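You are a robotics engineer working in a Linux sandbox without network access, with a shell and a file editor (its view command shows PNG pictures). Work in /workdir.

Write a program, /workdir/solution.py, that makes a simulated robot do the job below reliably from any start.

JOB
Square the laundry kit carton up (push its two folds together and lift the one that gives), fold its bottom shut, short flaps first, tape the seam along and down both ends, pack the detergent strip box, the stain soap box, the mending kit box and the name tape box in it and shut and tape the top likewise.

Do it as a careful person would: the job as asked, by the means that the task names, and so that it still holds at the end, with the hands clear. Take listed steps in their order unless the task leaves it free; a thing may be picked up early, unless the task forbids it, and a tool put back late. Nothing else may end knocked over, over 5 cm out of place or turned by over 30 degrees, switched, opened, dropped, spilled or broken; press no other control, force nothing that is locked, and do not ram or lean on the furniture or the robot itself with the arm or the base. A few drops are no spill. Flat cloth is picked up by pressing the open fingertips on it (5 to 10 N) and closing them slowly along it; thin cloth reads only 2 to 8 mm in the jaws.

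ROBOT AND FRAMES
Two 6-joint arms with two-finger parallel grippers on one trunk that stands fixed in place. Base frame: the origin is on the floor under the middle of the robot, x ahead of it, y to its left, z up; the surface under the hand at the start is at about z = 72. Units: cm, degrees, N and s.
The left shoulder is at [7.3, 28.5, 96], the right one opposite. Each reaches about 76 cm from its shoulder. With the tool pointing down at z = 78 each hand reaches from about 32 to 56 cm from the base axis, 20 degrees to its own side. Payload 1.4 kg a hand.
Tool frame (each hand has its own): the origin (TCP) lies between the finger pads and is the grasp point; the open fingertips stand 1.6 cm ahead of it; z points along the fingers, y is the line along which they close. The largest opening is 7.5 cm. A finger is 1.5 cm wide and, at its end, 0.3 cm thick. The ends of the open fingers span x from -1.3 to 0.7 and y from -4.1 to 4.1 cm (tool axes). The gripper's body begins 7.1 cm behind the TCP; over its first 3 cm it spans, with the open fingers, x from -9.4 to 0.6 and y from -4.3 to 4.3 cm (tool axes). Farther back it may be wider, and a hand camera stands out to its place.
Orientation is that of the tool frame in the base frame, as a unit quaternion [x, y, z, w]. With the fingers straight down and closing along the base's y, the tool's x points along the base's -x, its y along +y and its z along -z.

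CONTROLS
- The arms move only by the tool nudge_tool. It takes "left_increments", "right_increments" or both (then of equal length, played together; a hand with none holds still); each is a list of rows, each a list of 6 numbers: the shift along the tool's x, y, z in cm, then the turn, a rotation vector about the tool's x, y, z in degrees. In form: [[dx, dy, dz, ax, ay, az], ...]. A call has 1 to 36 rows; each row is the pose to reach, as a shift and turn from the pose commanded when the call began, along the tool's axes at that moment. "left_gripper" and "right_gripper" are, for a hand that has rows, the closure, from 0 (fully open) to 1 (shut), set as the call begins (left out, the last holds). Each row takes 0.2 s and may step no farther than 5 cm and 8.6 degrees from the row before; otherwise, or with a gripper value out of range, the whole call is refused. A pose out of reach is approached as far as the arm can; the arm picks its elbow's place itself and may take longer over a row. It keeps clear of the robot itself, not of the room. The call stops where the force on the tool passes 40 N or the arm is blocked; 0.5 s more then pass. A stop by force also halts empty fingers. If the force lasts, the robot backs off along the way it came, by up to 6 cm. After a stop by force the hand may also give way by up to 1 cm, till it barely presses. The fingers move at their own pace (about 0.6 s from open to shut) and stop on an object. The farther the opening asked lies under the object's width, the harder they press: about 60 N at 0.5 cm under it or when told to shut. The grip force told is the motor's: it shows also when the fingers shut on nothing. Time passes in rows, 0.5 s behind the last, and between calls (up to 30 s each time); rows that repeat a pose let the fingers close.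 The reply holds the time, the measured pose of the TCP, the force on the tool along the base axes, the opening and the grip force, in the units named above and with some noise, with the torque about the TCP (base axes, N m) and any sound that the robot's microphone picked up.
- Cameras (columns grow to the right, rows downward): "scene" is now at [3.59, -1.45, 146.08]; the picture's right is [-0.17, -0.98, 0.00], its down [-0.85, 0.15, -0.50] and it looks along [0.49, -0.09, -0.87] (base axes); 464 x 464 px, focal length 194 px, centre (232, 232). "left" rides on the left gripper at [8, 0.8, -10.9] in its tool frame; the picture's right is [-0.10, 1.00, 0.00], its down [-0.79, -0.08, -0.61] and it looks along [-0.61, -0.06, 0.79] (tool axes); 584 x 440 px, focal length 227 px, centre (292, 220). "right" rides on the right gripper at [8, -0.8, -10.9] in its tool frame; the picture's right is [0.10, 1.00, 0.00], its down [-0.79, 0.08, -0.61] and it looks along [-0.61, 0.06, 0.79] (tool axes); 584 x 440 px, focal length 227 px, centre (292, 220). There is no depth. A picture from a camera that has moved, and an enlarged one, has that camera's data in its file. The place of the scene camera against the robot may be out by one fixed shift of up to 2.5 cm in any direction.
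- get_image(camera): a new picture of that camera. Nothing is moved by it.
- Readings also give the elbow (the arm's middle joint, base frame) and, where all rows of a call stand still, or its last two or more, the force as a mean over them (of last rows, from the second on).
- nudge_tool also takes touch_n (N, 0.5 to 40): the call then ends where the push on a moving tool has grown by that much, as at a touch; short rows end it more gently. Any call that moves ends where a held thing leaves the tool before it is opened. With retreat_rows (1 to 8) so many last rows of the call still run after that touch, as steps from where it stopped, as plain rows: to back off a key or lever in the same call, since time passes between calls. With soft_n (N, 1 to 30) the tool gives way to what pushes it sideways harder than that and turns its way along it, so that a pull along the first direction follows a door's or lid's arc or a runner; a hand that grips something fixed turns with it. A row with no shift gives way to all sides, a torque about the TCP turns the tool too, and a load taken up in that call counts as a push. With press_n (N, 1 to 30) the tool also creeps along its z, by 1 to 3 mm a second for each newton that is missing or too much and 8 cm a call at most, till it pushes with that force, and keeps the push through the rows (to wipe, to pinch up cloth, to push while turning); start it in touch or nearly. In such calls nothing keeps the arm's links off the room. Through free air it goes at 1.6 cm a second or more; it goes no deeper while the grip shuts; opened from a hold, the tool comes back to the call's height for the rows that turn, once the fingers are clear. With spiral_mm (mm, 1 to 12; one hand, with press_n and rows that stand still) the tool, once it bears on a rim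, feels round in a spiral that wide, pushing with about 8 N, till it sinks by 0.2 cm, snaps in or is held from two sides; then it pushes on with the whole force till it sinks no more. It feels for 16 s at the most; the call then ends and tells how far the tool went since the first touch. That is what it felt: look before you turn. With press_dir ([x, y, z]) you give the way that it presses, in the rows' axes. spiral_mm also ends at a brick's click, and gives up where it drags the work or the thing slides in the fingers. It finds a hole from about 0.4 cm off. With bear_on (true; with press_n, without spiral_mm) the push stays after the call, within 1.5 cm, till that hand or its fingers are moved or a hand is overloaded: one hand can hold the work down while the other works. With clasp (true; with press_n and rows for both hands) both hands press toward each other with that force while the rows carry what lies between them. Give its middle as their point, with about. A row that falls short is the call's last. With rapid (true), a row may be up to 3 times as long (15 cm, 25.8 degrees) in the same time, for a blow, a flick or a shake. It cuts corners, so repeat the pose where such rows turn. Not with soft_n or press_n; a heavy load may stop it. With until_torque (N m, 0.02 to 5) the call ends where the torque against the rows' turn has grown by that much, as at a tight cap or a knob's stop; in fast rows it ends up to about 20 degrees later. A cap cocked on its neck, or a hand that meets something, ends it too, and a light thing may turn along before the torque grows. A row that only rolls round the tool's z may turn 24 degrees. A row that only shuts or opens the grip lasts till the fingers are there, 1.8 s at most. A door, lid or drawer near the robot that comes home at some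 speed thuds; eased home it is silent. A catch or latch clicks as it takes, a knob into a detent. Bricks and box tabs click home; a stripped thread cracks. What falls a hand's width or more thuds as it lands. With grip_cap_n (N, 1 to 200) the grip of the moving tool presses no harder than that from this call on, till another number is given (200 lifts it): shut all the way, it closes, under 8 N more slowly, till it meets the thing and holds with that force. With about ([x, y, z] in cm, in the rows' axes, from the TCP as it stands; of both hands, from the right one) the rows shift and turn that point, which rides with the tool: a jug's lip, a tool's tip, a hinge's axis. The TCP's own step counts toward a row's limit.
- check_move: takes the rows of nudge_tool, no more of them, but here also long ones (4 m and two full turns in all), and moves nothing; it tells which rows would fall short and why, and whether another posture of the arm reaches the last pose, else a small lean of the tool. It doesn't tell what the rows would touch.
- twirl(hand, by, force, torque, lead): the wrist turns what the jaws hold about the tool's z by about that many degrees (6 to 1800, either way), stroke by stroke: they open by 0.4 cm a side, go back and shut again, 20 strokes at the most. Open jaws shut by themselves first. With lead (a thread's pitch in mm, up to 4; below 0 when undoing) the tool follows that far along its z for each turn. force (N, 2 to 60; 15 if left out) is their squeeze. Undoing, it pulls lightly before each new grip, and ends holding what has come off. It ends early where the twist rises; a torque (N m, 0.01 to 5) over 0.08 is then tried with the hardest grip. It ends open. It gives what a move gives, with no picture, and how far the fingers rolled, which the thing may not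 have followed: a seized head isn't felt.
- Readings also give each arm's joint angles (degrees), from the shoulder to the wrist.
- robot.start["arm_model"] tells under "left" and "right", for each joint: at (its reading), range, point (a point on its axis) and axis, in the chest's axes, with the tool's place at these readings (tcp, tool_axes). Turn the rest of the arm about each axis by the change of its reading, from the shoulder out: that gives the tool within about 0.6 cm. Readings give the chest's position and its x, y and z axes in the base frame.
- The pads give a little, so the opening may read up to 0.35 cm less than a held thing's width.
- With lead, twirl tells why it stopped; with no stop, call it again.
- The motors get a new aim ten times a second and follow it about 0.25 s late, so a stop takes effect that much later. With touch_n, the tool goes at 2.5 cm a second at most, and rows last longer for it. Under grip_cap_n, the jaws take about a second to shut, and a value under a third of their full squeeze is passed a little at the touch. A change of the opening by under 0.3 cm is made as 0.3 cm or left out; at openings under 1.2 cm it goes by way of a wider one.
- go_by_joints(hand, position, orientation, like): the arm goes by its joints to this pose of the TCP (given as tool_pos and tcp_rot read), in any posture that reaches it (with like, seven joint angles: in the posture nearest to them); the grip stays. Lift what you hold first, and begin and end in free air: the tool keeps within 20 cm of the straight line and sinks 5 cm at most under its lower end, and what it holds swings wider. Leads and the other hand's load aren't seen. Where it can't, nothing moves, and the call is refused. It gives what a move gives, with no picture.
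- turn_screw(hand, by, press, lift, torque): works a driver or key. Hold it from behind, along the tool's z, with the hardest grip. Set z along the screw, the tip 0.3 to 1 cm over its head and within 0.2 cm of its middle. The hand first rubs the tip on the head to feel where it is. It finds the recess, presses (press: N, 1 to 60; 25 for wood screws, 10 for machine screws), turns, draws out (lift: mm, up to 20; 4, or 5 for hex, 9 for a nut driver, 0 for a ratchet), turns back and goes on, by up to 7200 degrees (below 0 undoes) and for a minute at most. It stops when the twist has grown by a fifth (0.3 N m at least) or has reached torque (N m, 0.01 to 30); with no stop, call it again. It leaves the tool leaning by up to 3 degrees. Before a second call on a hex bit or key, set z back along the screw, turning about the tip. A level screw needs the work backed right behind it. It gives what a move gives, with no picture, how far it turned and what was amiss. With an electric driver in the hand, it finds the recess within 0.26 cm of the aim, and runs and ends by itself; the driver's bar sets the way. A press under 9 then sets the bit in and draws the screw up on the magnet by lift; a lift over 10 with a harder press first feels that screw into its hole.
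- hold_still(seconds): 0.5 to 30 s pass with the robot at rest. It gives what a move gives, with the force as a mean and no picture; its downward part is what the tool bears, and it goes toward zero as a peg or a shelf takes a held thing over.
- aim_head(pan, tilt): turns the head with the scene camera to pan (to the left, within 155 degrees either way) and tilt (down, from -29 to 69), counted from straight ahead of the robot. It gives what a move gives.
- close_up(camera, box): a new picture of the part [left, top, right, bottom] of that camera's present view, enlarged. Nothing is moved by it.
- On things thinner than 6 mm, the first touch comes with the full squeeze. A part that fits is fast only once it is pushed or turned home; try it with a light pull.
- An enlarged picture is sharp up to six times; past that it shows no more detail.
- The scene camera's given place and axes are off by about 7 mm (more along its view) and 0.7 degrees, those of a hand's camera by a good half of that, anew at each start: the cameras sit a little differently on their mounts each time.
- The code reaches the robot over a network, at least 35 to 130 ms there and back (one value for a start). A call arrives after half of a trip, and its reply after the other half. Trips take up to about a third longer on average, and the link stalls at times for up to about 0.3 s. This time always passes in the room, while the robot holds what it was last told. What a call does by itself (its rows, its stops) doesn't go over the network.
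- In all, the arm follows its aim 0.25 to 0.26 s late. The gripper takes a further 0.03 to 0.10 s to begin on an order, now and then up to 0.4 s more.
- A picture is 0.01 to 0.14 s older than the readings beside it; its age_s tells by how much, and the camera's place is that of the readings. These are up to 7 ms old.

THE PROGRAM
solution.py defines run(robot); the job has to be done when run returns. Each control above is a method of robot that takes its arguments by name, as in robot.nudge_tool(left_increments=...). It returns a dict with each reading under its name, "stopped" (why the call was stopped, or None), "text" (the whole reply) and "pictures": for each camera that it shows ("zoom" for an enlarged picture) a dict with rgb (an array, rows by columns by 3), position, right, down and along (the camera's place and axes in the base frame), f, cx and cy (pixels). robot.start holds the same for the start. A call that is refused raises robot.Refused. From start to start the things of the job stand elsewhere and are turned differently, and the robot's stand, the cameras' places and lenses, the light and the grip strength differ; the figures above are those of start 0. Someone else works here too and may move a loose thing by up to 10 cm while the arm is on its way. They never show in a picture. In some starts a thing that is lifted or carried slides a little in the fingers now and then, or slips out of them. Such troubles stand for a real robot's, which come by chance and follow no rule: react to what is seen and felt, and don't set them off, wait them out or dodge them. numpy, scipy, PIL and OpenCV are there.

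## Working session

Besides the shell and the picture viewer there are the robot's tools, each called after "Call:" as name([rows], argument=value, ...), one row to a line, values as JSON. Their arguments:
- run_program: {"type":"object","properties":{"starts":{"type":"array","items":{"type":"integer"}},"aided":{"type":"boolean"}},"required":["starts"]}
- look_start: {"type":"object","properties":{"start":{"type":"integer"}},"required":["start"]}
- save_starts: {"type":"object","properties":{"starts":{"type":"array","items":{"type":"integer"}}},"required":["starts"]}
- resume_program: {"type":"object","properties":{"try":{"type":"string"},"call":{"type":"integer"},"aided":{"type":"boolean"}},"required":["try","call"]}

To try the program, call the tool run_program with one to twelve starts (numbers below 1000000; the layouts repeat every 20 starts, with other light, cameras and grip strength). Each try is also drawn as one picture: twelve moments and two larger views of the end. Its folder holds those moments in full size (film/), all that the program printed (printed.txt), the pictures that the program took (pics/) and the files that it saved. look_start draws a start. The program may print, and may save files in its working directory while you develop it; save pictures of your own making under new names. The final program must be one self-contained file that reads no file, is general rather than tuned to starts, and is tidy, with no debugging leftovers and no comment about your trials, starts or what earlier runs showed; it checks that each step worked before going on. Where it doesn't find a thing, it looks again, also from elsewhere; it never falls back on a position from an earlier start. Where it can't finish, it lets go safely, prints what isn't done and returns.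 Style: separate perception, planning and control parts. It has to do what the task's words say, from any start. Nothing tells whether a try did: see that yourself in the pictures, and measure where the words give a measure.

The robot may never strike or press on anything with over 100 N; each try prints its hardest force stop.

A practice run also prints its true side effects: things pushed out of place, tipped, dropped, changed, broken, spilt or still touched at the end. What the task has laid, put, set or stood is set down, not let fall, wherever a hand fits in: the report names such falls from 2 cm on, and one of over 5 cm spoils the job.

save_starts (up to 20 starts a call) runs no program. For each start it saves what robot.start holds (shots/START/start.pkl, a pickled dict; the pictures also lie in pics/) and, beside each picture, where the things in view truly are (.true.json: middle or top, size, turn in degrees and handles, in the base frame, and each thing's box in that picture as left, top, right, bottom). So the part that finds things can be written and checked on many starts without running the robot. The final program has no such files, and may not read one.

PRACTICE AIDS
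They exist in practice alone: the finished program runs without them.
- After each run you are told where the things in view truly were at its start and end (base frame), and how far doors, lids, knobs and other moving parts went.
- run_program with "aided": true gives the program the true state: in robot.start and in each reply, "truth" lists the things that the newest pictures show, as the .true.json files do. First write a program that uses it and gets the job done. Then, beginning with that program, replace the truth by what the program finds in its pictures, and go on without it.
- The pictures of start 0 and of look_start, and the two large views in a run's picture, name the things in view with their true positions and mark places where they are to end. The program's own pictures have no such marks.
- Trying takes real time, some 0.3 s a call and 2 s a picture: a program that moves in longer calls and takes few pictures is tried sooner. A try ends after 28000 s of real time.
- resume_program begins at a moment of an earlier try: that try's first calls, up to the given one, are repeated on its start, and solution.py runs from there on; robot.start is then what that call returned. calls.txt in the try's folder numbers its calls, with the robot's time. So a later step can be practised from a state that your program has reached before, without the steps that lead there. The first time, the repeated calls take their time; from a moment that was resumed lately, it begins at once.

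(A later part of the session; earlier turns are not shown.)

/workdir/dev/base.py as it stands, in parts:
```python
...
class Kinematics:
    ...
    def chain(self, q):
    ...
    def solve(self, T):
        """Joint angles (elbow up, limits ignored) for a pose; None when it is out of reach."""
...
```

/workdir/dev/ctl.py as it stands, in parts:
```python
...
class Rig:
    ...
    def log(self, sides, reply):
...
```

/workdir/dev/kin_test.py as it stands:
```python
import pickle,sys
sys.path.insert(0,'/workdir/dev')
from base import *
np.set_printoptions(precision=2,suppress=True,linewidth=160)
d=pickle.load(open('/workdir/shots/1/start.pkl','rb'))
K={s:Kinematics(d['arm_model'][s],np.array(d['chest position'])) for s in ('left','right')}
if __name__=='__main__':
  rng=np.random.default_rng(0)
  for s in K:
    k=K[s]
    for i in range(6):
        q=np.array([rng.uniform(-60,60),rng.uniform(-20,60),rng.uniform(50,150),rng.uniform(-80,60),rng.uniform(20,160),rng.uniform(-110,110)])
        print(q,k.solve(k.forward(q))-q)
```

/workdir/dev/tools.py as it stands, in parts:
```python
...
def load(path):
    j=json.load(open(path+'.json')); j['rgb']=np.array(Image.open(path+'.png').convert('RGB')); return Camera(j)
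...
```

Call:
run_program(starts=[18], aided=true)

```text
start 18: the program ran to its end; ended at 97 s after 53 calls; force stops 1, the hardest at 44 N; side effects: none; picture: runs/027_start18/film.png
truly, at the start (base frame, cm): laundry kit carton middle [39.0, 2.3, 73.1], turned -91.0 degrees; detergent strip box middle [47.8, 25.2, 74.3], turned 122.0 degrees; laundry kit carton inside top [34.5, 2.4, 80.7], turned -91.0 degrees; stain soap box middle [35.4, 24.9, 74.4], turned 117.0 degrees; mending kit box middle [35.3, 35.8, 74.0], turned 173.0 degrees; name tape box middle [27.8, 27.0, 74.1], turned -94.0 degrees; laundry kit carton left bottom flap middle [30.5, 5.9, 73.7], turned to 0.0 degrees (shut 90.0, open 0.0); laundry kit carton front bottom flap middle [30.1, 2.4, 73.1], turned to 0.0 degrees (shut 90.0, open 0.0); laundry kit carton left wall middle [39.0, 5.8, 73.7], turned to 2.0 degrees (shut 90.0, open 0.0); laundry kit carton back bottom flap middle [29.9, -12.6, 74.0], turned to 0.0 degrees (shut 90.0, open 0.0); black work board middle [39.8, -6.2, 72.4], turned -91.0 degrees; laundry kit carton back wall middle [38.7, -12.7, 74.0], turned to 178.0 degrees (shut 90.0, open 0.0); laundry kit carton left top flap middle [47.5, 5.7, 73.7], turned to 0.0 degrees (shut 90.0, open 0.0); laundry kit carton front top flap middle [47.8, 2.2, 73.1], turned to 0.0 degrees (shut 90.0, open 0.0); laundry kit carton back top flap middle [47.6, -12.8, 74.0], turned to 0.0 degrees (shut 90.0, open 0.0)
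truly, at the end (base frame, cm): laundry kit carton middle [39.1, 2.5, 73.1], turned -91.0 degrees; detergent strip box middle [47.8, 25.2, 74.3], turned 122.0 degrees; laundry kit carton inside top [34.7, 2.5, 80.7], turned -91.0 degrees; stain soap box middle [35.4, 25.0, 74.4], turned 117.0 degrees; mending kit box middle [35.4, 35.9, 74.0], turned 173.0 degrees; name tape box middle [27.8, 27.0, 74.1], turned -94.0 degrees; laundry kit carton back bottom flap middle [30.1, -12.4, 74.0], turned to 0.4 degrees (shut 90.0, open 0.0); laundry kit carton back wall middle [39.0, -12.5, 74.0], turned to 178.0 degrees (shut 90.0, open 0.0); black work board middle [39.9, -6.2, 72.4], turned -91.0 degrees; laundry kit carton back top flap middle [47.9, -12.6, 74.0], turned to 0.4 degrees (shut 90.0, open 0.0); laundry kit carton front bottom flap middle [30.3, 2.6, 73.1], turned to -0.0 degrees (shut 90.0, open 0.0); laundry kit carton left bottom flap middle [30.7, 6.1, 73.7], turned to 0.1 degrees (shut 90.0, open 0.0); laundry kit carton left wall middle [39.2, 6.0, 73.7], turned to 2.0 degrees (shut 90.0, open 0.0); laundry kit carton front top flap middle [48.0, 2.4, 73.1], turned to -0.0 degrees (shut 90.0, open 0.0); laundry kit carton left top flap middle [47.7, 5.9, 73.7], turned to 0.1 degrees (shut 90.0, open 0.0); red tape gun middle [39.7, -39.2, 75.8], turned -1.0 degrees
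truly, parts that move: laundry kit carton left bottom flap turns from 90 (shut) to 0 (open) degrees: 0 at the start, 0 to 0.1 on the way, 0.1 at the end; laundry kit carton front bottom flap turns from 90 (shut) to 0 (open) degrees: 0 at the start, 0 to 0 on the way, -0 at the end; laundry kit carton left wall turns from 90 (shut) to 0 (open) degrees: 2 at the start, 2 to 2 on the way, 2 at the end; laundry kit carton back bottom flap turns from 90 (shut) to 0 (open) degrees: 0 at the start, 0 to 0.4 on the way, 0.4 at the end; laundry kit carton back wall turns from 90 (shut) to 0 (open) degrees: 178 at the start, 178 to 178 on the way, 178 at the end; laundry kit carton left top flap turns from 90 (shut) to 0 (open) degrees: 0 at the start, 0 to 0.1 on the way, 0.1 at the end; laundry kit carton front top flap turns from 90 (shut) to 0 (open) degrees: 0 at the start, 0 to 0 on the way, -0 at the end; laundry kit carton back top flap turns from 90 (shut) to 0 (open) degrees: 0 at the start, 0 to 0.4 on the way, 0.4 at the end
#35 t=65.6 R p=[39.2, -10.3, 75.2] e=[0.0, 0.0, 0.0] r=[0.0, 0.0, 0.0] F=[-0.2, -0.2, 2.2] w=0.0 | stops so far: 1, the hardest at 44 N | STOP stopped in row 4 (right hand): the force on the tool passed its limit at 44 N (the readings are from after the stop); the commanded pose is now the measured one
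```

```bash
cd /workdir && cat > dev/s_stiff.py <<'E'
import sys,glob; sys.path.insert(0,'/workdir/dev')
from kin_test import *
rows=[]
f=open(sorted(glob.glob('/workdir/runs/*/log.pkl'))[-1],'rb')
while 1:
    try: rows.append(pickle.load(f))
    except EOFError: break
E_,T_=[],[]
for side,aim,P,q,F,M,hold,st in rows:
    if st or not hold: continue
    k=K[side]; _,p,a=k.chain(q)
    tau=np.array([a[i]@(np.cross(P[:3,3]-p[i],F)/100+M) for i in range(6)])
    E_.append(k.solve(P)-k.solve(aim)); T_.append(tau)
E_,T_=np.array(E_),np.array(T_)
for i in range(6):
    c=np.polyfit(E_[:,i],T_[:,i],1); print(i,'Nm/deg',c,'Nm/rad',c[0]*57.3,'res',np.std(T_[:,i]-np.polyval(c,E_[:,i])),'range',T_[:,i].min(),T_[:,i].max())
E
python3 dev/s_stiff.py
```

```text
0 Nm/deg [ 2.71 -0.36] Nm/rad 155.4137758976281 res 0.5144088042693151 range -2.3900699999999993 1.1370000000000002
1 Nm/deg [ 2.91 -3.4 ] Nm/rad 166.47560794537722 res 1.2846460019816583 range -8.489673460862061 -0.6756234381926586
2 Nm/deg [ 2.55 -1.29] Nm/rad 146.29612612005374 res 0.9444594230540239 range -4.249826796098857 0.8782692803006287
3 Nm/deg [0.27 0.13] Nm/rad 15.579046363294767 res 0.24325139276820942 range -0.4422770940795917 1.861086882632529
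4 Nm/deg [ 0.23 -0.18] Nm/rad 13.26859687312726 res 0.17586654382885344 range -1.4169899577204446 0.8004068325771723
5 Nm/deg [0.13 0.01] Nm/rad 7.526342224529391 res 0.10563960204080595 range -0.2971503093155961 0.31187047055211925
```

```bash
cd /workdir && cat >> dev/s_stiff.py <<'E'
for e,t in list(zip(E_,T_))[:24]: print(e,t)
print([ (r[4].tolist(),(r[2][:3,3]-r[1][:3,3]).round(2).tolist()) for r in rows[2:10]])
E
python3 dev/s_stiff.py | tail -25
```

```text
[-0.29 -0.62 -0.04  2.14  2.1  -0.77] [-1.23 -2.72 -0.62  0.92  0.53 -0.19]
[-0.02 -0.84 -0.81  0.82 -0.1  -0.79] [-0.22 -7.38 -3.85  0.45 -0.27 -0.06]
[ 0.24 -0.91 -0.25  0.37 -3.04  1.56] [ 1.14 -5.57 -3.    0.26 -1.04  0.2 ]
[-0.32 -0.99  0.18  0.63  1.64 -1.06] [-1.   -5.73 -3.    0.37  0.25 -0.1 ]
[-0.13 -0.64 -0.44 -1.02  0.21 -0.61] [-0.59 -6.16 -3.83 -0.22 -0.09 -0.02]
[ 0.18 -0.57 -0.32  2.01 -2.08  1.2 ] [ 0.64 -5.42 -2.7   0.56 -0.65  0.18]
[-0.12 -0.39 -0.4   4.47 -0.61 -1.19] [-0.44 -5.43 -2.21  1.01 -0.1  -0.14]
[-0.41 -0.57 -0.95  1.64  3.38 -2.08] [-2.03 -7.57 -3.88  0.54  0.71 -0.27]
[-0.21 -0.73 -0.28  2.84  0.68  0.06] [-0.32 -6.2  -2.72  0.97 -0.05 -0.04]
[-0.3  -0.73 -0.66 -0.67  0.78 -1.24] [-0.8  -7.06 -3.82  0.24 -0.03 -0.06]
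[-0.2  -1.18  0.24  2.8   1.77 -0.08] [-1.01 -5.13 -1.45  0.91  0.34  0.1 ]
[ 0.08 -1.08  0.17  2.73 -0.19  1.67] [ 0.26 -4.91 -0.92  1.35 -0.27  0.28]
[-0.27 -0.88 -0.28  0.21  3.01 -0.17] [-1.71 -5.49 -2.49  0.1   0.69 -0.06]
[-0.19 -0.52 -0.12 -0.12  2.79 -1.15] [-1.29 -3.67 -1.96 -0.23  0.58 -0.15]
[ 0.   -1.28  0.02  4.18  1.76  1.48] [-0.32 -7.39 -1.95  1.57  0.03  0.31]
[ 0.24 -0.48 -0.62 -1.35 -2.17  0.91] [ 1.03 -4.88 -2.83 -0.44 -0.65  0.01]
[ 0.03 -0.6  -0.27  2.41 -2.18  0.43] [ 0.66 -3.16 -0.57  0.86 -0.47  0.22]
[-0.41 -1.02  0.55  3.15  1.51  0.21] [-0.91 -4.54 -0.63  1.42  0.33  0.17]
[ 0.06 -0.92 -0.16  3.19 -1.08  0.69] [ 0.3  -6.86 -2.61  0.67 -0.37  0.22]
[-0.2  -1.34  0.21  2.87  2.14  1.13] [-1.24 -6.76 -2.05  1.18  0.4   0.21]
[-0.24 -0.88 -0.    1.27 -3.59  0.2 ] [-1.   -5.95  0.36  0.46 -0.94  0.13]
[-0.04 -0.8  -0.06  1.64 -4.92  0.6 ] [ 0.13 -4.94  0.88  0.71 -1.39  0.25]
[-0.34 -0.41 -0.08 -0.76 -2.26 -0.02] [-1.01 -4.72 -0.72 -0.32 -0.45  0.08]
[ 0.25  0.07  0.08 -2.3  -1.37  1.18] [ 0.07 -0.68 -0.83 -0.42 -0.1   0.05]
[([0.6, 0.0, 2.6], [0.0, -0.08, -0.01]), ([-0.2, -4.0, 9.1], [-0.17, -1.06, 0.51]), ([1.4, -0.1, 20.8], [0.46, 0.19, 0.78]), ([-0.2, 3.5, 15.5], [-0.12, 1.2, 0.76]), ([2.2, -1.9, 16.1], [0.29, -0.69, 0.53]), ([3.1, -0.2, 16.3], [0.93, 0.26, 0.43]), ([0.0, 2.2, 15.4], [-0.7, 0.55, 0.65]), ([0.1, -1.5, 16.1], [-1.35, -0.64, 0.73])]
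```

```bash
cd /workdir; ls; ls dev runs | head -100; cat mk.sh; cat dev/base.py dev/ctl.py
```

```text
dev
mk.sh
mont.py
pics
runs
shots
solution.py
start0
v
dev:
base.py
ctl.py
e1.py
e10.py
e11.py
e12.py
e13.py
e14.py
e2.py
e3.py
e4.py
e5.py
e6.py
e7.py
e8.py
e9.py
kin_test.py
plan.py
s_flip.py
s_stiff.py
sq.py
tools.py
x.py

runs:
002_start1
003_start4
004_start4
005_start4
006_start2
007_start6
008_start8
009_start12
010_start12
011_start12
012_start12
013_start12
014_start19
015_start14
016_start14
017_start14
018_start14
019_start14
020_start14
021_start14
022_start14
023_start14
024_start14
025_start14
026_start18
027_start18
#!/bin/bash
# usage: mk.sh file...   (files in dev/, concatenated after base+ctl)
cd /workdir; f=""; for a in "$@"; do f="$f dev/$a.py"; done; cat dev/base.py dev/ctl.py $f > solution.py; python3 -c "import ast;ast.parse(open('solution.py').read())"
import math
import re
import numpy as np
import cv2
from scipy.spatial.transform import Rotation, Slerp

X, Y, Z = np.eye(3)


def unit(v):
    v = np.asarray(v, float)
    return v / np.linalg.norm(v)


def rot(axis, degrees):
    """Rotation matrix about an axis."""
    return cv2.Rodrigues(unit(axis) * np.radians(degrees))[0]


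def rotvec(R):
    """Rotation vector of a matrix, in degrees."""
    return Rotation.from_matrix(R).as_rotvec(degrees=True)


def pose(R=None, p=(0, 0, 0)):
    T = np.eye(4)
    if R is not None:
        T[:3, :3] = R
    T[:3, 3] = p
    return T


def inv(T):
    return pose(T[:3, :3].T, -T[:3, :3].T @ T[:3, 3])


def apply(T, points):
    return np.asarray(points, float) @ T[:3, :3].T + T[:3, 3]


def shifted(T, v):
    return pose(T[:3, :3], T[:3, 3] + np.asarray(v, float))


def turned(T, axis, degrees, about):
    R = rot(axis, degrees)
    about = np.asarray(about, float)
    return pose(R, about - R @ about) @ T


def axes_zx(z, x):
    """Tool axes with the fingers along z and the camera side as near to x as can be."""
    z = unit(z)
    x = unit(np.asarray(x, float) - z * np.dot(x, z))
    return np.column_stack([x, np.cross(z, x), z])


def between(A, B, s):
    w = rotvec(A[:3, :3].T @ B[:3, :3])
    return pose(A[:3, :3] @ cv2.Rodrigues(np.radians(w * s))[0], A[:3, 3] * (1 - s) + B[:3, 3] * s)


def gap(A, B):
    """Distance (cm) and angle (degrees) between two poses."""
    return np.linalg.norm(A[:3, 3] - B[:3, 3]), np.linalg.norm(rotvec(A[:3, :3].T @ B[:3, :3]))


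class Kinematics:
    """One arm's geometry in the base frame: yaw, three pitches, wrist yaw and roll."""
    USED = [0, 1, 3, 4, 5, 6]
    STRAIGHT = np.array([0.0, 0.0, 90.0, 0.0, 90.0, 0.0])

    def __init__(self, model, chest):
        self.at = np.array(model['at'])[self.USED]
        self.range = np.array(model['range'])[self.USED]
        self.points = np.array(model['point'])[self.USED] + chest
        self.axes = np.array([unit(model['axis'][i]) for i in self.USED])
        u, _, vt = np.linalg.svd(np.array(model['tool_axes']).T)
        self.home = pose(u @ vt, np.array(model['tcp']) + chest)
        tool, p, a = self.chain(self.STRAIGHT)
        self.base, self.shoulder = p[0], p[1] - p[0] * [1, 1, 0]
        self.upper = np.linalg.norm(p[2] - p[1])
        self.fore = np.linalg.norm(p[3] - p[2])
        self.fore_rise = np.arctan2(p[3, 2] - p[2, 2], p[3, 0] - p[2, 0])
        self.wrist = p[4, 0] - p[3, 0]
        self.wrist_in_tool = apply(inv(tool), [p[4, 0], p[3, 1], p[3, 2]])
        self.signs = np.sign([a[0, 2], a[4, 2], a[5, 0]])

    def chain(self, q):
        R, t = np.eye(3), np.zeros(3)
        points, axes = np.empty((6, 3)), np.empty((6, 3))
        for i in range(6):
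            points[i], axes[i] = R @ self.points[i] + t, R @ self.axes[i]
            step = cv2.Rodrigues(axes[i] * np.radians(q[i] - self.at[i]))[0]
            R, t = step @ R, step @ (t - points[i]) + points[i]
        return pose(R, t) @ self.home, points, axes

    def forward(self, q):
        return self.chain(q)[0]

    def solve(self, T):
        """Joint angles (elbow up, limits ignored) for a pose; None when it is out of reach."""
        w = T[:3, :3] @ self.wrist_in_tool + T[:3, 3]
        dx, dy = w[0] - self.base[0], w[1] - self.base[1]
        yaw, radius = math.atan2(dy, dx), math.hypot(dx, dy)
        c, s = math.cos(yaw), math.sin(yaw)
        (xa, _, za), (xb, _, zb), (xc, _, zc) = np.array([[c, s, 0], [-s, c, 0], [0, 0, 1]]) @ T[:3, :3]
        pitch = math.atan2(-zc, za)
        side = math.asin(max(-1.0, min(1.0, zb)))
        cp, sp = math.cos(pitch), math.sin(pitch)
        ahead, up = xa * cp - xc * sp, xa * sp + xc * cp
        roll = math.atan2(xb * math.cos(side) - ahead * math.sin(side), -up)
        r = radius - self.wrist * cp - self.shoulder[0]
        h = w[2] + self.wrist * sp - self.shoulder[2]
        d = math.hypot(r, h)
        if not abs(self.upper - self.fore) < d < self.upper + self.fore:
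            return None
        lift = math.atan2(h, r) + math.acos((self.upper ** 2 + d * d - self.fore ** 2) / (2 * self.upper * d))
        if lift < -math.pi / 2:
            lift += 2 * math.pi
        fore = math.atan2(h - self.upper * math.sin(lift), r - self.upper * math.cos(lift))
        shoulder = math.pi / 2 - lift
        elbow = self.fore_rise - fore - shoulder
        bend = (pitch - shoulder - elbow + math.pi) % (2 * math.pi) - math.pi
        a, b, c = self.signs
        return self.STRAIGHT + np.degrees([a * yaw, shoulder, elbow, bend, b * side, c * roll])

    def margin(self, T):
        """Degrees left to the nearest joint limit at a pose."""
        q = self.solve(T)
        if q is None:
            return -180.0
        return float(np.minimum(q - self.range[:, 0], self.range[:, 1] - q).min())


class Camera:
    """A picture with its pinhole model."""

    def __init__(self, picture):
        self.rgb = np.ascontiguousarray(picture['rgb'], dtype=np.uint8)
        u, _, vt = np.linalg.svd(np.column_stack([picture['right'], picture['down'], picture['along']]))
        self.T = pose(u @ vt, picture['position'])
        self.f, self.centre = picture['f'], np.array([picture['cx'], picture['cy']]) - 0.5

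    def project(self, points):
        p = apply(inv(self.T), points)
        return p[..., :2] / np.maximum(p[..., 2:], 1e-3) * self.f + self.centre

    def rays(self, pixels):
        d = (np.asarray(pixels, float) - self.centre) / self.f
        return np.concatenate([d, np.ones(d.shape[:-1] + (1,))], -1) @ self.T[:3, :3].T

    def on_level(self, pixels, z):
        d = self.rays(pixels)
        return self.T[:3, 3] + d * ((z - self.T[2, 3]) / d[..., 2:])


class Arm:
    def __init__(self, side, start):
        self.side = side
        self.kin = Kinematics(start['arm_model'][side], np.array(start['chest position']))
        self.read(start)
        self.aim = self.pose.copy()

    def read(self, reply):
        s = self.side
        self.pose = pose(Rotation.from_quat(reply[s + '_tcp_rot']).as_matrix(), reply[s + '_tool_pos'])
        self.force = np.array(reply[s + '_wrist_force'], float)
        self.torque = np.array(reply[s + '_torque'], float)
        self.width = reply[s + '_width']
        self.q = np.array(reply[s + '_joint angles'])[Kinematics.USED]


class Rig:
    """The robot, commanded by absolute poses."""
    VERBOSE = True

    def __init__(self, robot):
        self.robot = robot
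        self.left, self.right = Arm('left', robot.start), Arm('right', robot.start)
        self.arms = {'left': self.left, 'right': self.right}
        self.reply = robot.start
        self.n = 0
        self.mem = {}
        self.saved = {}

    def resume(self, run, n):
        import pickle
        self.saved = pickle.load(open(f'/workdir/runs/{run}/state.pkl', 'rb'))
        self.n = n
        self.left.aim, self.right.aim, self.mem = pickle.loads(self.saved[n])

    def mark(self, tag=''):
        import pickle
        self.saved[self.n] = pickle.dumps((self.left.aim, self.right.aim, self.mem))
        pickle.dump(self.saved, open('state.pkl', 'wb'))
        print('== MARK', tag, self.n)

    def call(self, name, **kw):
        self.n += 1
        return getattr(self.robot, name)(**kw)

    def take(self, reply):
        self.reply = reply
        for arm in self.arms.values():
            arm.read(reply)

    def picture(self, camera, box=None):
        if box is None:
            r = self.call('get_image', camera=camera)
            c = Camera(r['pictures'][camera])
        else:
            r = self.call('close_up', camera=camera, box=[int(v) for v in box])
            c = Camera(r['pictures']['zoom'])
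        c.truth = r.get('truth')
        c.n = self.n
        return c

    def move(self, left=None, right=None, speed=15.0, spin=35.0, grip=None, hold=0, **options):
        """Run the hands through their waypoints together; returns why it stopped early, or None."""
        paths = {}
        for side, way in (('left', left), ('right', right)):
            if way is not None:
                paths[side] = [self.arms[side].aim] + (list(way) if isinstance(way, list) else [way])
        legs = max(len(p) for p in paths.values())
        rows = {side: [] for side in paths}
        for side, p in paths.items():
            p += [p[-1]] * (legs - len(p))
        for i in range(1, legs):
            gaps = [gap(p[i - 1], p[i]) for p in paths.values()]
            n = max(1, math.ceil(max(max(d / min(0.2 * speed, 4.8), a / min(0.2 * spin, 8.3)) for d, a in gaps) - 1e-6))
            for side, p in paths.items():
                rows[side] += [between(p[i - 1], p[i], (k + 1) / n) for k in range(n)]
        for side in rows:
            rows[side] += [rows[side][-1]] * hold
        for side in rows:
            worst = min(rows[side], key=self.arms[side].kin.margin)
            if self.arms[side].kin.margin(worst) < 2:
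                print('!! limit', side, self.arms[side].kin.solve(worst))
        total = len(next(iter(rows.values())))
        size = math.ceil(total / math.ceil(total / 36))
        for first in range(0, total, size):
            kw = dict(options)
            for side in rows:
                back = inv(self.arms[side].aim)
                steps = [back @ T for T in rows[side][first:first + size]]
                kw[side + '_increments'] = [[round(float(v), 3) for v in (*S[:3, 3], *rotvec(S[:3, :3]))] for S in steps]
                if grip and side in grip:
                    kw[side + '_gripper'] = float(grip[side])
            reply = self.call('nudge_tool', **kw)
            self.take(reply)
            short = [k for k in reply if 'out of reach' in k]
            for side in rows:
                arm = self.arms[side]
                chunk = rows[side][first:first + size]
                if any(side in k for k in short):
                    arm.aim = arm.pose.copy()
                elif reply['stopped']:
                    arm.aim = self.stop_aim(arm, [arm.aim] + chunk, reply['stopped'])
                else:
                    arm.aim = chunk[-1]
            if not options.get('press_n'):
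                import pickle
                with open('log.pkl', 'ab') as f:
                    for side in rows:
                        a = self.arms[side]
                        pickle.dump((side, a.aim, a.pose, a.q, a.force, a.torque, hold, bool(reply['stopped'])), f)
            if self.VERBOSE or short or (reply['stopped'] and 'touch_n' not in options):
                self.log(rows, reply)
            if reply['stopped'] or short:
                return reply['stopped'] or reply[short[0]]
        return None

    @staticmethod
    def stop_aim(arm, rows, why):
        """Where the command lies after a stop: on the rows, as far along as the tool got."""
        if "on the row's line" not in why:
            return arm.pose.copy()
        last = min(int(re.search(r'row (\d+)', why).group(1)), len(rows) - 1)
        near = [between(rows[i], rows[i + 1], s) for i in range(max(0, last - 4), last) for s in np.linspace(0, 1, 21)]
        return min(near, key=lambda T: np.hypot(*np.multiply(gap(T, arm.pose), (1, 0.1))))

    def log(self, sides, reply):
        s = f"#{self.n} t={reply['t']}"
        for side in sides:
            a = self.arms[side]
            s += f" {side[0].upper()} p={a.pose[:3, 3].round(1).tolist()} e={(a.pose[:3, 3] - a.aim[:3, 3]).round(2).tolist()} r={rotvec(a.pose[:3, :3] @ a.aim[:3, :3].T).round(1).tolist()} F={a.force.tolist()} w={a.width}"
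        known = ('stopped', 'text', 't', 'truth', 'pictures', 'chest position', 'chest axes', 'head pan, tilt')
        for k, v in reply.items():
            if k not in known and not k.startswith(('left_', 'right_', 'stopped')) and 'joints allow' not in k:
                s += f' | {k}: {v}'
        if reply['stopped']:
            s += ' | STOP ' + str(reply['stopped']).replace("the force on the tool changed by as much as was asked; the commanded pose now lies on the row's line, as far along as the tool got", 'touch')
        print(s)

    def travel(self, left=None, right=None, **options):
        """Go to poses along straight lines in joint space."""
        goals = {s: T for s, T in (('left', left), ('right', right)) if T is not None}
        ends = {s: (self.arms[s].kin.solve(self.arms[s].aim), self.arms[s].kin.solve(T)) for s, T in goals.items()}
        n = max(2, int(max(np.abs(b - a).max() for a, b in ends.values()) / 6) + 1)
        ways = {s: [self.arms[s].kin.forward(a + (b - a) * k / n) for k in range(1, n)] + [goals[s]] for s, (a, b) in ends.items()}
        options.setdefault('speed', 24)
        options.setdefault('spin', 42)
        return self.move(**ways, **options)

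    def shot(self, name, camera='scene', at=None, size=25):
        """Debug picture."""
        if at is None:
            c = self.picture(camera)
        else:
            if not hasattr(self, 'scene0'):
                self.scene0 = self.picture('scene')
            c0 = self.scene0
            u = c0.project(at)
            h = c0.f * size / 2 / np.linalg.norm(np.array(at) - c0.T[:3, 3])
            u = np.clip(u, h, 464 - h) if h < 232 else np.array([232, 232])
            h = min(h, 232)
            c = self.picture('scene', [u[0] - h, u[1] - h, u[0] + h, u[1] + h])
        import pickle
        from PIL import Image
        Image.fromarray(c.rgb).save(name + '.png')
        pickle.dump(dict(T=c.T, f=c.f, centre=c.centre, truth=c.truth, left=self.left.pose, right=self.right.pose, n=self.n), open(name + '.pkl', 'wb'))
        return c


def tool_down(yaw=0.0, lean=0.0):
    """Tool axes pointing down, turned by yaw, the fingers leant forward by lean."""
    return rot(Z, yaw) @ rot(Y, 180 - lean)


TIP = np.array([-0.3, 0, 1.6])


def tip_at(R, p, tip=TIP):
    return pose(R, np.asarray(p, float) - R @ tip)


def things(g):
    return {t['name'].replace('laundry kit carton', 'c'): t for t in g.reply.get('truth', [])}


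def state(g, tag=''):
    T = things(g)
    s = '>> ' + tag
    for n, t in sorted(T.items()):
        if n == 'c':
            s += f" C{t['centre']} yaw{t['yaw']} tilt{t['tilt']}"
        elif 'now' in t:
            w = n.split()
            if n == 'c left wall' or (w[-1] == 'flap' and abs(t['now']) > 0.5):
                s += f" {w[1][0].upper()}{w[2][0]}={t['now']:.0f}"
    print(s)
```

```bash
cd /workdir; cat dev/plan.py dev/x.py dev/sq.py dev/e13.py; cat mont.py
```

```text
BOARD_Z = 72.9
HAND = np.array([[-1.8, 2.2, -8.8, 2.3], [-1.8, -2.2, -8.8, 2.3], [-7.0, 2.2, -8.8, 2.3], [-7.0, -2.2, -8.8, 2.3],
                 [-4.4, 0, -12.5, 3.2], [-4.4, 0, -17.0, 3.6], [1.5, 0, -12.5, 1.2], [5.0, 0, -12.5, 1.2],
                 [9.0, 0, -12.3, 2.1]])
FINGER = np.array([[-0.3, 0.2, 1.1, 0.5], [-0.5, 0.5, -1.2, 1.0], [-2.6, 0.7, -2.8, 1.0], [-0.6, 0.9, -4.2, 1.3],
                   [-5.0, 1.0, -5.0, 1.3], [-8.8, 1.1, -6.8, 1.6], [-0.6, 1.2, -6.8, 1.4]])


def hand_balls(opening):
    finger = FINGER + [0, opening / 2, 0, 0]
    return np.vstack([np.stack([finger, finger * [1, -1, 1, 1]], 1).reshape(-1, 4), HAND])


def placed(T, balls):
    return np.column_stack([apply(T, balls[:, :3]), balls[:, 3]])


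def arm_balls(kin, q):
    """Balls round the wrist, the forearm and the upper arm's outer half."""
    yaw = math.radians(q[0] - kin.STRAIGHT[0]) * kin.signs[0]
    a = math.radians(q[1])
    b = a + math.radians(q[2] - 90)
    c = b + math.radians(q[3])
    ahead = lambda t: np.array([math.cos(t), -math.sin(t)])
    up = lambda t: np.array([math.sin(t), math.cos(t)])
    shoulder = kin.shoulder[[0, 2]]
    elbow = shoulder + kin.upper * up(a)
    root = elbow + kin.fore * math.sin(kin.fore_rise) * up(b)
    wrist = root + kin.fore * math.cos(kin.fore_rise) * ahead(b)
    flat = np.array([wrist + kin.wrist * ahead(c) + 5.5 * up(c), wrist + 2 * ahead(c) + 2 * up(c), wrist] +
                    [wrist + (root - wrist) * s for s in (0.25, 0.5, 0.75, 1.0)] + [elbow, (elbow + shoulder) / 2])
    return np.column_stack([kin.base[0] + flat[:, 0] * math.cos(yaw), kin.base[1] + flat[:, 0] * math.sin(yaw), flat[:, 1],
                            [3.6, 3.8, 4.0, 3.6, 3.6, 3.8, 4.5, 5.0, 4.0]])


class Block:
    """An obstacle: a box with a pose and half sizes."""

    def __init__(self, T, half):
        self.T, self.back, self.half = T, inv(T), np.asarray(half, float)

    def distance(self, balls):
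        d = np.abs(apply(self.back, balls[:, :3])) - self.half
        return float((np.linalg.norm(np.maximum(d, 0), axis=1) + np.minimum(d.max(1), 0) - balls[:, 3]).min())


PLATFORM = Block(pose(p=[3.25, 0, 86.9]), [11.75, 41.5, 2.4])
MAST = Block(pose(p=[0, 0, 120]), [4, 4, 31])


def apart(a, b):
    return float((np.linalg.norm(a[:, None, :3] - b[None, :, :3], axis=2) - a[:, None, 3] - b[None, :, 3]).min())


def body(kin, T, opening=0.0, load=None):
    """An arm's balls at a tool pose and its ease there: 1 for every 5 degrees to the nearest joint limit."""
    q = kin.solve(T)
    if q is None:
        return None, -30.0
    ease = min(np.minimum(q - kin.range[:, 0], kin.range[:, 1] - q).min(), (q[2] - 20) / 1.5) / 5
    parts = [placed(T, hand_balls(opening)), arm_balls(kin, q)] + ([] if load is None else [placed(T, load)])
    return np.vstack(parts), ease


def room_left(kin, T, opening=0.0, blocks=(), load=None):
    """The least of the joints' ease and the distances (cm) to the robot's body, the board and other obstacles."""
    balls, ease = body(kin, T, opening, load)
    if balls is None:
        return ease
    bulk = balls[4:2 * len(FINGER) + len(HAND) + 9]
    return min(ease, PLATFORM.distance(balls) - 1, (bulk[:, 2] - bulk[:, 3]).min() - BOARD_Z, *(b.distance(balls) for b in blocks), 99)

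HOLD = pose(tool_down(0, 25), [-9, -2.45, 2.3])
ROLLER = np.array([11, -6.0, 2.9])


def gun_at(p, d, theta, hold=HOLD):
    """Tool pose with the roller's middle at p, pulled along d, tilted by theta."""
    d = unit(d)
    c, s = math.cos(math.radians(theta)), math.sin(math.radians(theta))
    u, v = -d * c - Z * s, -d * s + Z * c
    R = np.column_stack([u, v, np.cross(u, v)])
    return pose(R, np.asarray(p, float) - R @ ROLLER) @ hold


CAM = {s: pose(np.column_stack([unit([-0.1 * k, 1, 0]), np.cross(unit([-.61, -.06 * k, .79]), unit([-0.1 * k, 1, 0])), unit([-.61, -.06 * k, .79])]), [8, .8 * k, -10.9]) for s, k in (('left', 1), ('right', -1))}


def look_pose(arm, eye, target, off=20):
    """Tool pose that puts the camera at eye with target `off` degrees above the picture's middle."""
    best = None
    a = unit(np.array(target, float) - eye)
    for r in range(0, 360, 10):
        x = rot(a, r) @ unit(np.cross(a, Z))
        C = np.column_stack([x, np.cross(a, x), a]) @ rot(X, -off)
        T = pose(C, eye) @ inv(CAM[arm.side])
        u, _, vt = np.linalg.svd(T[:3, :3]); T[:3, :3] = u @ vt
        m = min(arm.kin.margin(T), 30) + 0.5 * min(T[2, 3] - 80, 10)
        if best is None or m > best[0]:
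            best = m, T
    return best[1]


def true_carton(g):
    T = things(g)
    loc = {'front': [0, 0, -7.67], 'back': [0, 0, 7.67], 'left': [0, 11.15, 0], 'right': [0, -11.15, 0]}
    a, b = [], []
    for n, t in T.items():
        w = n.split()
        if n == 'c':
            a.append(loc['front']); b.append(t['centre'])
        elif w[0] == 'c' and w[-1] == 'wall':
            a.append(loc[w[1]]); b.append(t['centre'])
        elif w[0] == 'c' and w[-1] == 'flap':
            h = (5.05 if w[1] in ('front', 'back') else 4.65) * (1 if w[2] == 'top' else -1)
            a.append(np.add(loc[w[1]], [h, 0, 0])); b.append(t['pivot'])
    a, b = np.array(a, float), np.array(b, float)
    R = Rotation.align_vectors(b - b.mean(0), a - a.mean(0))[0].as_matrix()
    return pose(R, b.mean(0) - R @ a.mean(0))


def show(g, tag=''):
    C = true_carton(g)
    s = f'>> {tag} C{C[:3, 3].round(1)} ex{C[:3, 0].round(2)} ey{C[:3, 1].round(2)}'
    for n, t in sorted(things(g).items()):
        w = n.split()
        if 'now' in t and (n in ('c left wall', 'c right wall') or (w[-1] == 'flap' and abs(t['now']) > 1.5)):
            s += f" {w[1][0].upper()}{w[2][0]}={t['now']:.0f}"
    print(s, 'FL', g.left.force, 'FR', g.right.force)


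def clasp(side, s, pitch, squeeze=0.0):
    inward = Y * (-1 if side == 'left' else 1)
    z = inward * np.sin(np.radians(s)) + rot(Y, pitch) @ X * np.cos(np.radians(s))
    R = axes_zx(z, inward)
    return pose(R, -inward * (11.3 - squeeze) + 1.8 * Z - R @ [0.7, 0, 1.6])


np.set_printoptions(precision=2, suppress=True)

def square(g):
    R=g.right; L=g.left
    c=things(g)['c']; B=pose(rot(Z,c['yaw']+90),[*c['centre'][:2],72.9])   # front wall centre
    D=tool_down()
    FACE=np.array([-0.3,0.95,-0.6])
    lp=lambda y,z,lean=28: B@tip_at(rot(X,-lean)@D,[0,y,z])
    rp=lambda y,z,lean=4,fw=0: B@tip_at(rot(X,lean)@tool_down(0,fw),[0,y,z])
    fp=lambda a,r,lean=-25: B@tip_at(rot(X,lean)@tool_down(0,28),[0,-10.8-r*np.cos(np.radians(a)),r*np.sin(np.radians(a))],FACE)
    tip=lambda a: apply(inv(B)@a.pose,TIP).round(2)[1:]
    g.travel(left=lp(11.6,4),right=rp(-27.5,4),grip={'left':1,'right':1})
    g.move(left=lp(11.6,-2),speed=2,touch_n=8); zl=tip(L)[1]
    g.move(right=rp(-27.5,-2),speed=2,touch_n=8); zr=tip(R)[1]
    g.move(left=lp(11.6,zl-.2),right=rp(-27.5,zr+.2),speed=3,hold=1)
    g.move(left=lp(7.8,zl-.2),right=rp(-17.3,zr+.5),speed=4,hold=1)
    g.move(right=rp(-17.3,zr+3),speed=2,hold=1); state(g,'lift')
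    way=((18,4,14.8),(28,3.5,14.6),(40,2.0,14.4),(55,1.0,14.2),(70,0.3,14),(85,0,13.5),(97,0,13.2))
    g.move(left=[lp(9.3+min(a,50)/50*1.5,zl-.2) for a,_,_ in way],right=[rp(-11-r*np.cos(np.radians(a))+ex,zr+.2+r*np.sin(np.radians(a)),4,a*.25) for a,ex,r in way],speed=5); state(g,'90')
    g.move(right=fp(102,14.6),speed=4,spin=20); state(g,'roll')
    g.move(left=[lp(13,4),lp(28,14)],speed=8); state(g,'left off')
    g.move(right=[fp(a,14.3) for a in (112,125,141)],speed=5,hold=5); state(g,'over')
    g.move(right=[fp(a,14.5) for a in (125,110,95,85)]+[fp(70,17,-10)],speed=6); state(g,'back')
    g.move(right=shifted(R.aim,[0,-6,5]))
    g.mark('square')

def run(robot):
    g=Rig(robot); R=g.right; L=g.left; g.VERBOSE=False
    square(g)
    C=true_carton(g); yaw=math.degrees(math.atan2(-C[0,1],C[1,1]))
    c=C[:2,3]
    at=lambda a,z: pose(rot(Z,yaw)@rot(Y,a),[*c,72.9+z])
    def hands(Cs,sq,s=53,p0=30): return {side:[C@clasp(side,s,p0,sq) for C in Cs] for side in ('left','right')}
    h=hands([at(0,12)],-4); g.travel(left=h['left'][0],right=h['right'][0],grip={'left':0,'right':0})
    g.move(**hands([at(0,7.85)],-1.5),speed=8); g.VERBOSE=True
    o=dict(clasp=True,press_n=6)
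    g.move(**hands([at(0,7.85)],-1.5),hold=14,**o); show(g,'squeeze')
    g.mark('sq')
    for z in (8.85,9.85,11,11):
        g.move(**hands([at(0,z)],-1.5),speed=3,hold=2,**o); show(g,'lift')
import sys
from PIL import Image, ImageDraw
def mont(files,out='v/m.png',cols=3,w=None):
    ims=[Image.open(f).convert('RGB') for f in files]
    if w: ims=[im.resize((w,int(im.height*w/im.width)),Image.LANCZOS) for im in ims]
    W=max(i.width for i in ims);H=max(i.height for i in ims)
    cols=min(cols,len(ims))
    M=Image.new('RGB',(W*cols,H*((len(ims)+cols-1)//cols)))
    for j,im in enumerate(ims):
        ImageDraw.Draw(im).text((3,3),files[j].split('/')[-1],fill=(255,0,255))
        M.paste(im,(W*(j%cols),H*(j//cols)))
    M.save(out)
if __name__=='__main__':
    a=sys.argv[1:]
    mont(a[2:],cols=int(a[0]),w=int(a[1]) or None)
```

```bash
cd /workdir; ls runs/021_start14 runs/021_start14/film runs/021_start14/pics v shots/15 shots/15/pics; python3 -c "
import json
d=json.load(open('shots/15/pics/000_scene.true.json'))
for t in (d if isinstance(d,list) else d.get('things',d)): print(t)
" | cut -c1-330
```

```text
runs/021_start14:
calls.txt
film
film.png
printed.txt
solution.py
state.pkl

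runs/021_start14/film:
00_26s.png
01_32s.png
02_32s.png
03_37s.png
04_37s.png
05_44s.png
06_44s.png
07_50s.png
08_50s.png
09_75s.png
10_75s.png
11_75s.png

shots/15:
pics
start.pkl

shots/15/pics:
000_left.json
000_left.png
000_left.true.json
000_right.json
000_right.png
000_right.true.json
000_scene.json
000_scene.png
000_scene.true.json

v:
a.png
all0.png
all1.png
m.png
{'name': 'laundry kit carton', 'centre': [35.0, -6.5, 73.1], 'size': [22.0, 10.1, 0.4], 'yaw': -90.0, 'tilt': 0, 'foot_top_z': [72.9, 73.2]}
{'name': 'detergent strip box', 'centre': [54.3, 17.6, 74.2], 'size': [12.0, 5.5, 2.8], 'yaw': 149.0, 'tilt': 7, 'foot_top_z': [72.0, 76.3], 'box': [140, 152, 159, 165]}
{'name': 'laundry kit carton inside', 'top': [30.5, -6.5, 80.7], 'size': [20.8, 13.8], 'yaw': -90.0}
{'name': 'stain soap box', 'centre': [40.6, 10.9, 74.4], 'size': [8.5, 5.2, 3.0], 'yaw': 173.0, 'tilt': 0, 'foot_top_z': [72.9, 75.9], 'box': [165, 212, 193, 258]}
{'name': 'mending kit box', 'centre': [30.9, 11.6, 74.0], 'size': [8.0, 5.0, 2.2], 'yaw': -70.0, 'tilt': 0, 'foot_top_z': [72.9, 75.1], 'box': [160, 260, 208, 304]}
{'name': 'name tape box', 'centre': [23.5, 18.0, 74.1], 'size': [9.0, 3.4, 2.4], 'yaw': -93.0, 'tilt': 0, 'foot_top_z': [72.9, 75.3], 'box': [134, 312, 183, 338]}
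{'name': 'laundry kit carton front bottom flap', 'centre': [26.1, -6.5, 73.1], 'handles': [[23.1, -2.9, 73.1]], 'moves': 'turns', 'axis': [0.0, 1.0, 0.0], 'pivot': [29.9, -6.5, 73.1], 'now': 0.0, 'shut_open': [90.0, 0.0], 'box': [222, 266, 336, 318]}
{'name': 'laundry kit carton left bottom flap', 'centre': [26.5, -3.0, 73.7], 'handles': [[23.5, -5.4, 73.8]], 'moves': 'turns', 'axis': [0.0, -1.0, 0.03], 'pivot': [30.3, -3.0, 73.7], 'now': 0.0, 'shut_open': [90.0, 0.0], 'box': [222, 263, 301, 316]}
{'name': 'laundry kit carton back bottom flap', 'centre': [26.1, -21.5, 74.0], 'handles': [[23.1, -25.0, 74.0]], 'moves': 'turns', 'axis': [0.0, -1.0, 0.0], 'pivot': [29.9, -21.5, 74.0], 'now': 0.0, 'shut_open': [90.0, 0.0], 'box': [296, 244, 410, 302]}
{'name': 'laundry kit carton left wall', 'centre': [35.0, -3.0, 73.7], 'moves': 'turns', 'axis': [-1.0, 0.0, 0.0], 'pivot': [35.0, -10.5, 73.8], 'now': 2.0, 'shut_open': [90.0, 0.0], 'box': [210, 222, 294, 279]}
{'name': 'laundry kit carton left top flap', 'centre': [43.5, -3.0, 73.7], 'handles': [[46.5, -3.0, 73.7]], 'moves': 'turns', 'axis': [0.0, 1.0, -0.03], 'pivot': [39.7, -3.0, 73.7], 'now': 0.0, 'shut_open': [90.0, 0.0], 'box': [205, 185, 273, 234]}
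{'name': 'black work board', 'centre': [36.0, -15.0, 72.4], 'size': [88.0, 34.0, 0.9], 'yaw': -90.0, 'tilt': 0, 'foot_top_z': [72.0, 72.9], 'box': [94, 126, 464, 361]}
{'name': 'laundry kit carton back wall', 'centre': [35.0, -21.5, 74.0], 'moves': 'turns', 'axis': [-1.0, 0.0, 0.0], 'pivot': [35.0, -32.5, 73.8], 'now': 178.0, 'shut_open': [90.0, 0.0], 'box': [284, 214, 401, 266]}
{'name': 'laundry kit carton front top flap', 'centre': [43.9, -6.5, 73.1], 'handles': [[46.9, -6.5, 73.1]], 'moves': 'turns', 'axis': [0.0, -1.0, 0.0], 'pivot': [40.1, -6.5, 73.1], 'now': 0.0, 'shut_open': [90.0, 0.0], 'box': [205, 185, 272, 220]}
{'name': 'laundry kit carton back top flap', 'centre': [43.9, -21.5, 74.0], 'handles': [[46.9, -21.5, 74.0]], 'moves': 'turns', 'axis': [0.0, 1.0, 0.0], 'pivot': [40.1, -21.5, 74.0], 'now': 0.0, 'shut_open': [90.0, 0.0]}ls: cannot access 'runs/021_start14/pics': No such file or directory
```

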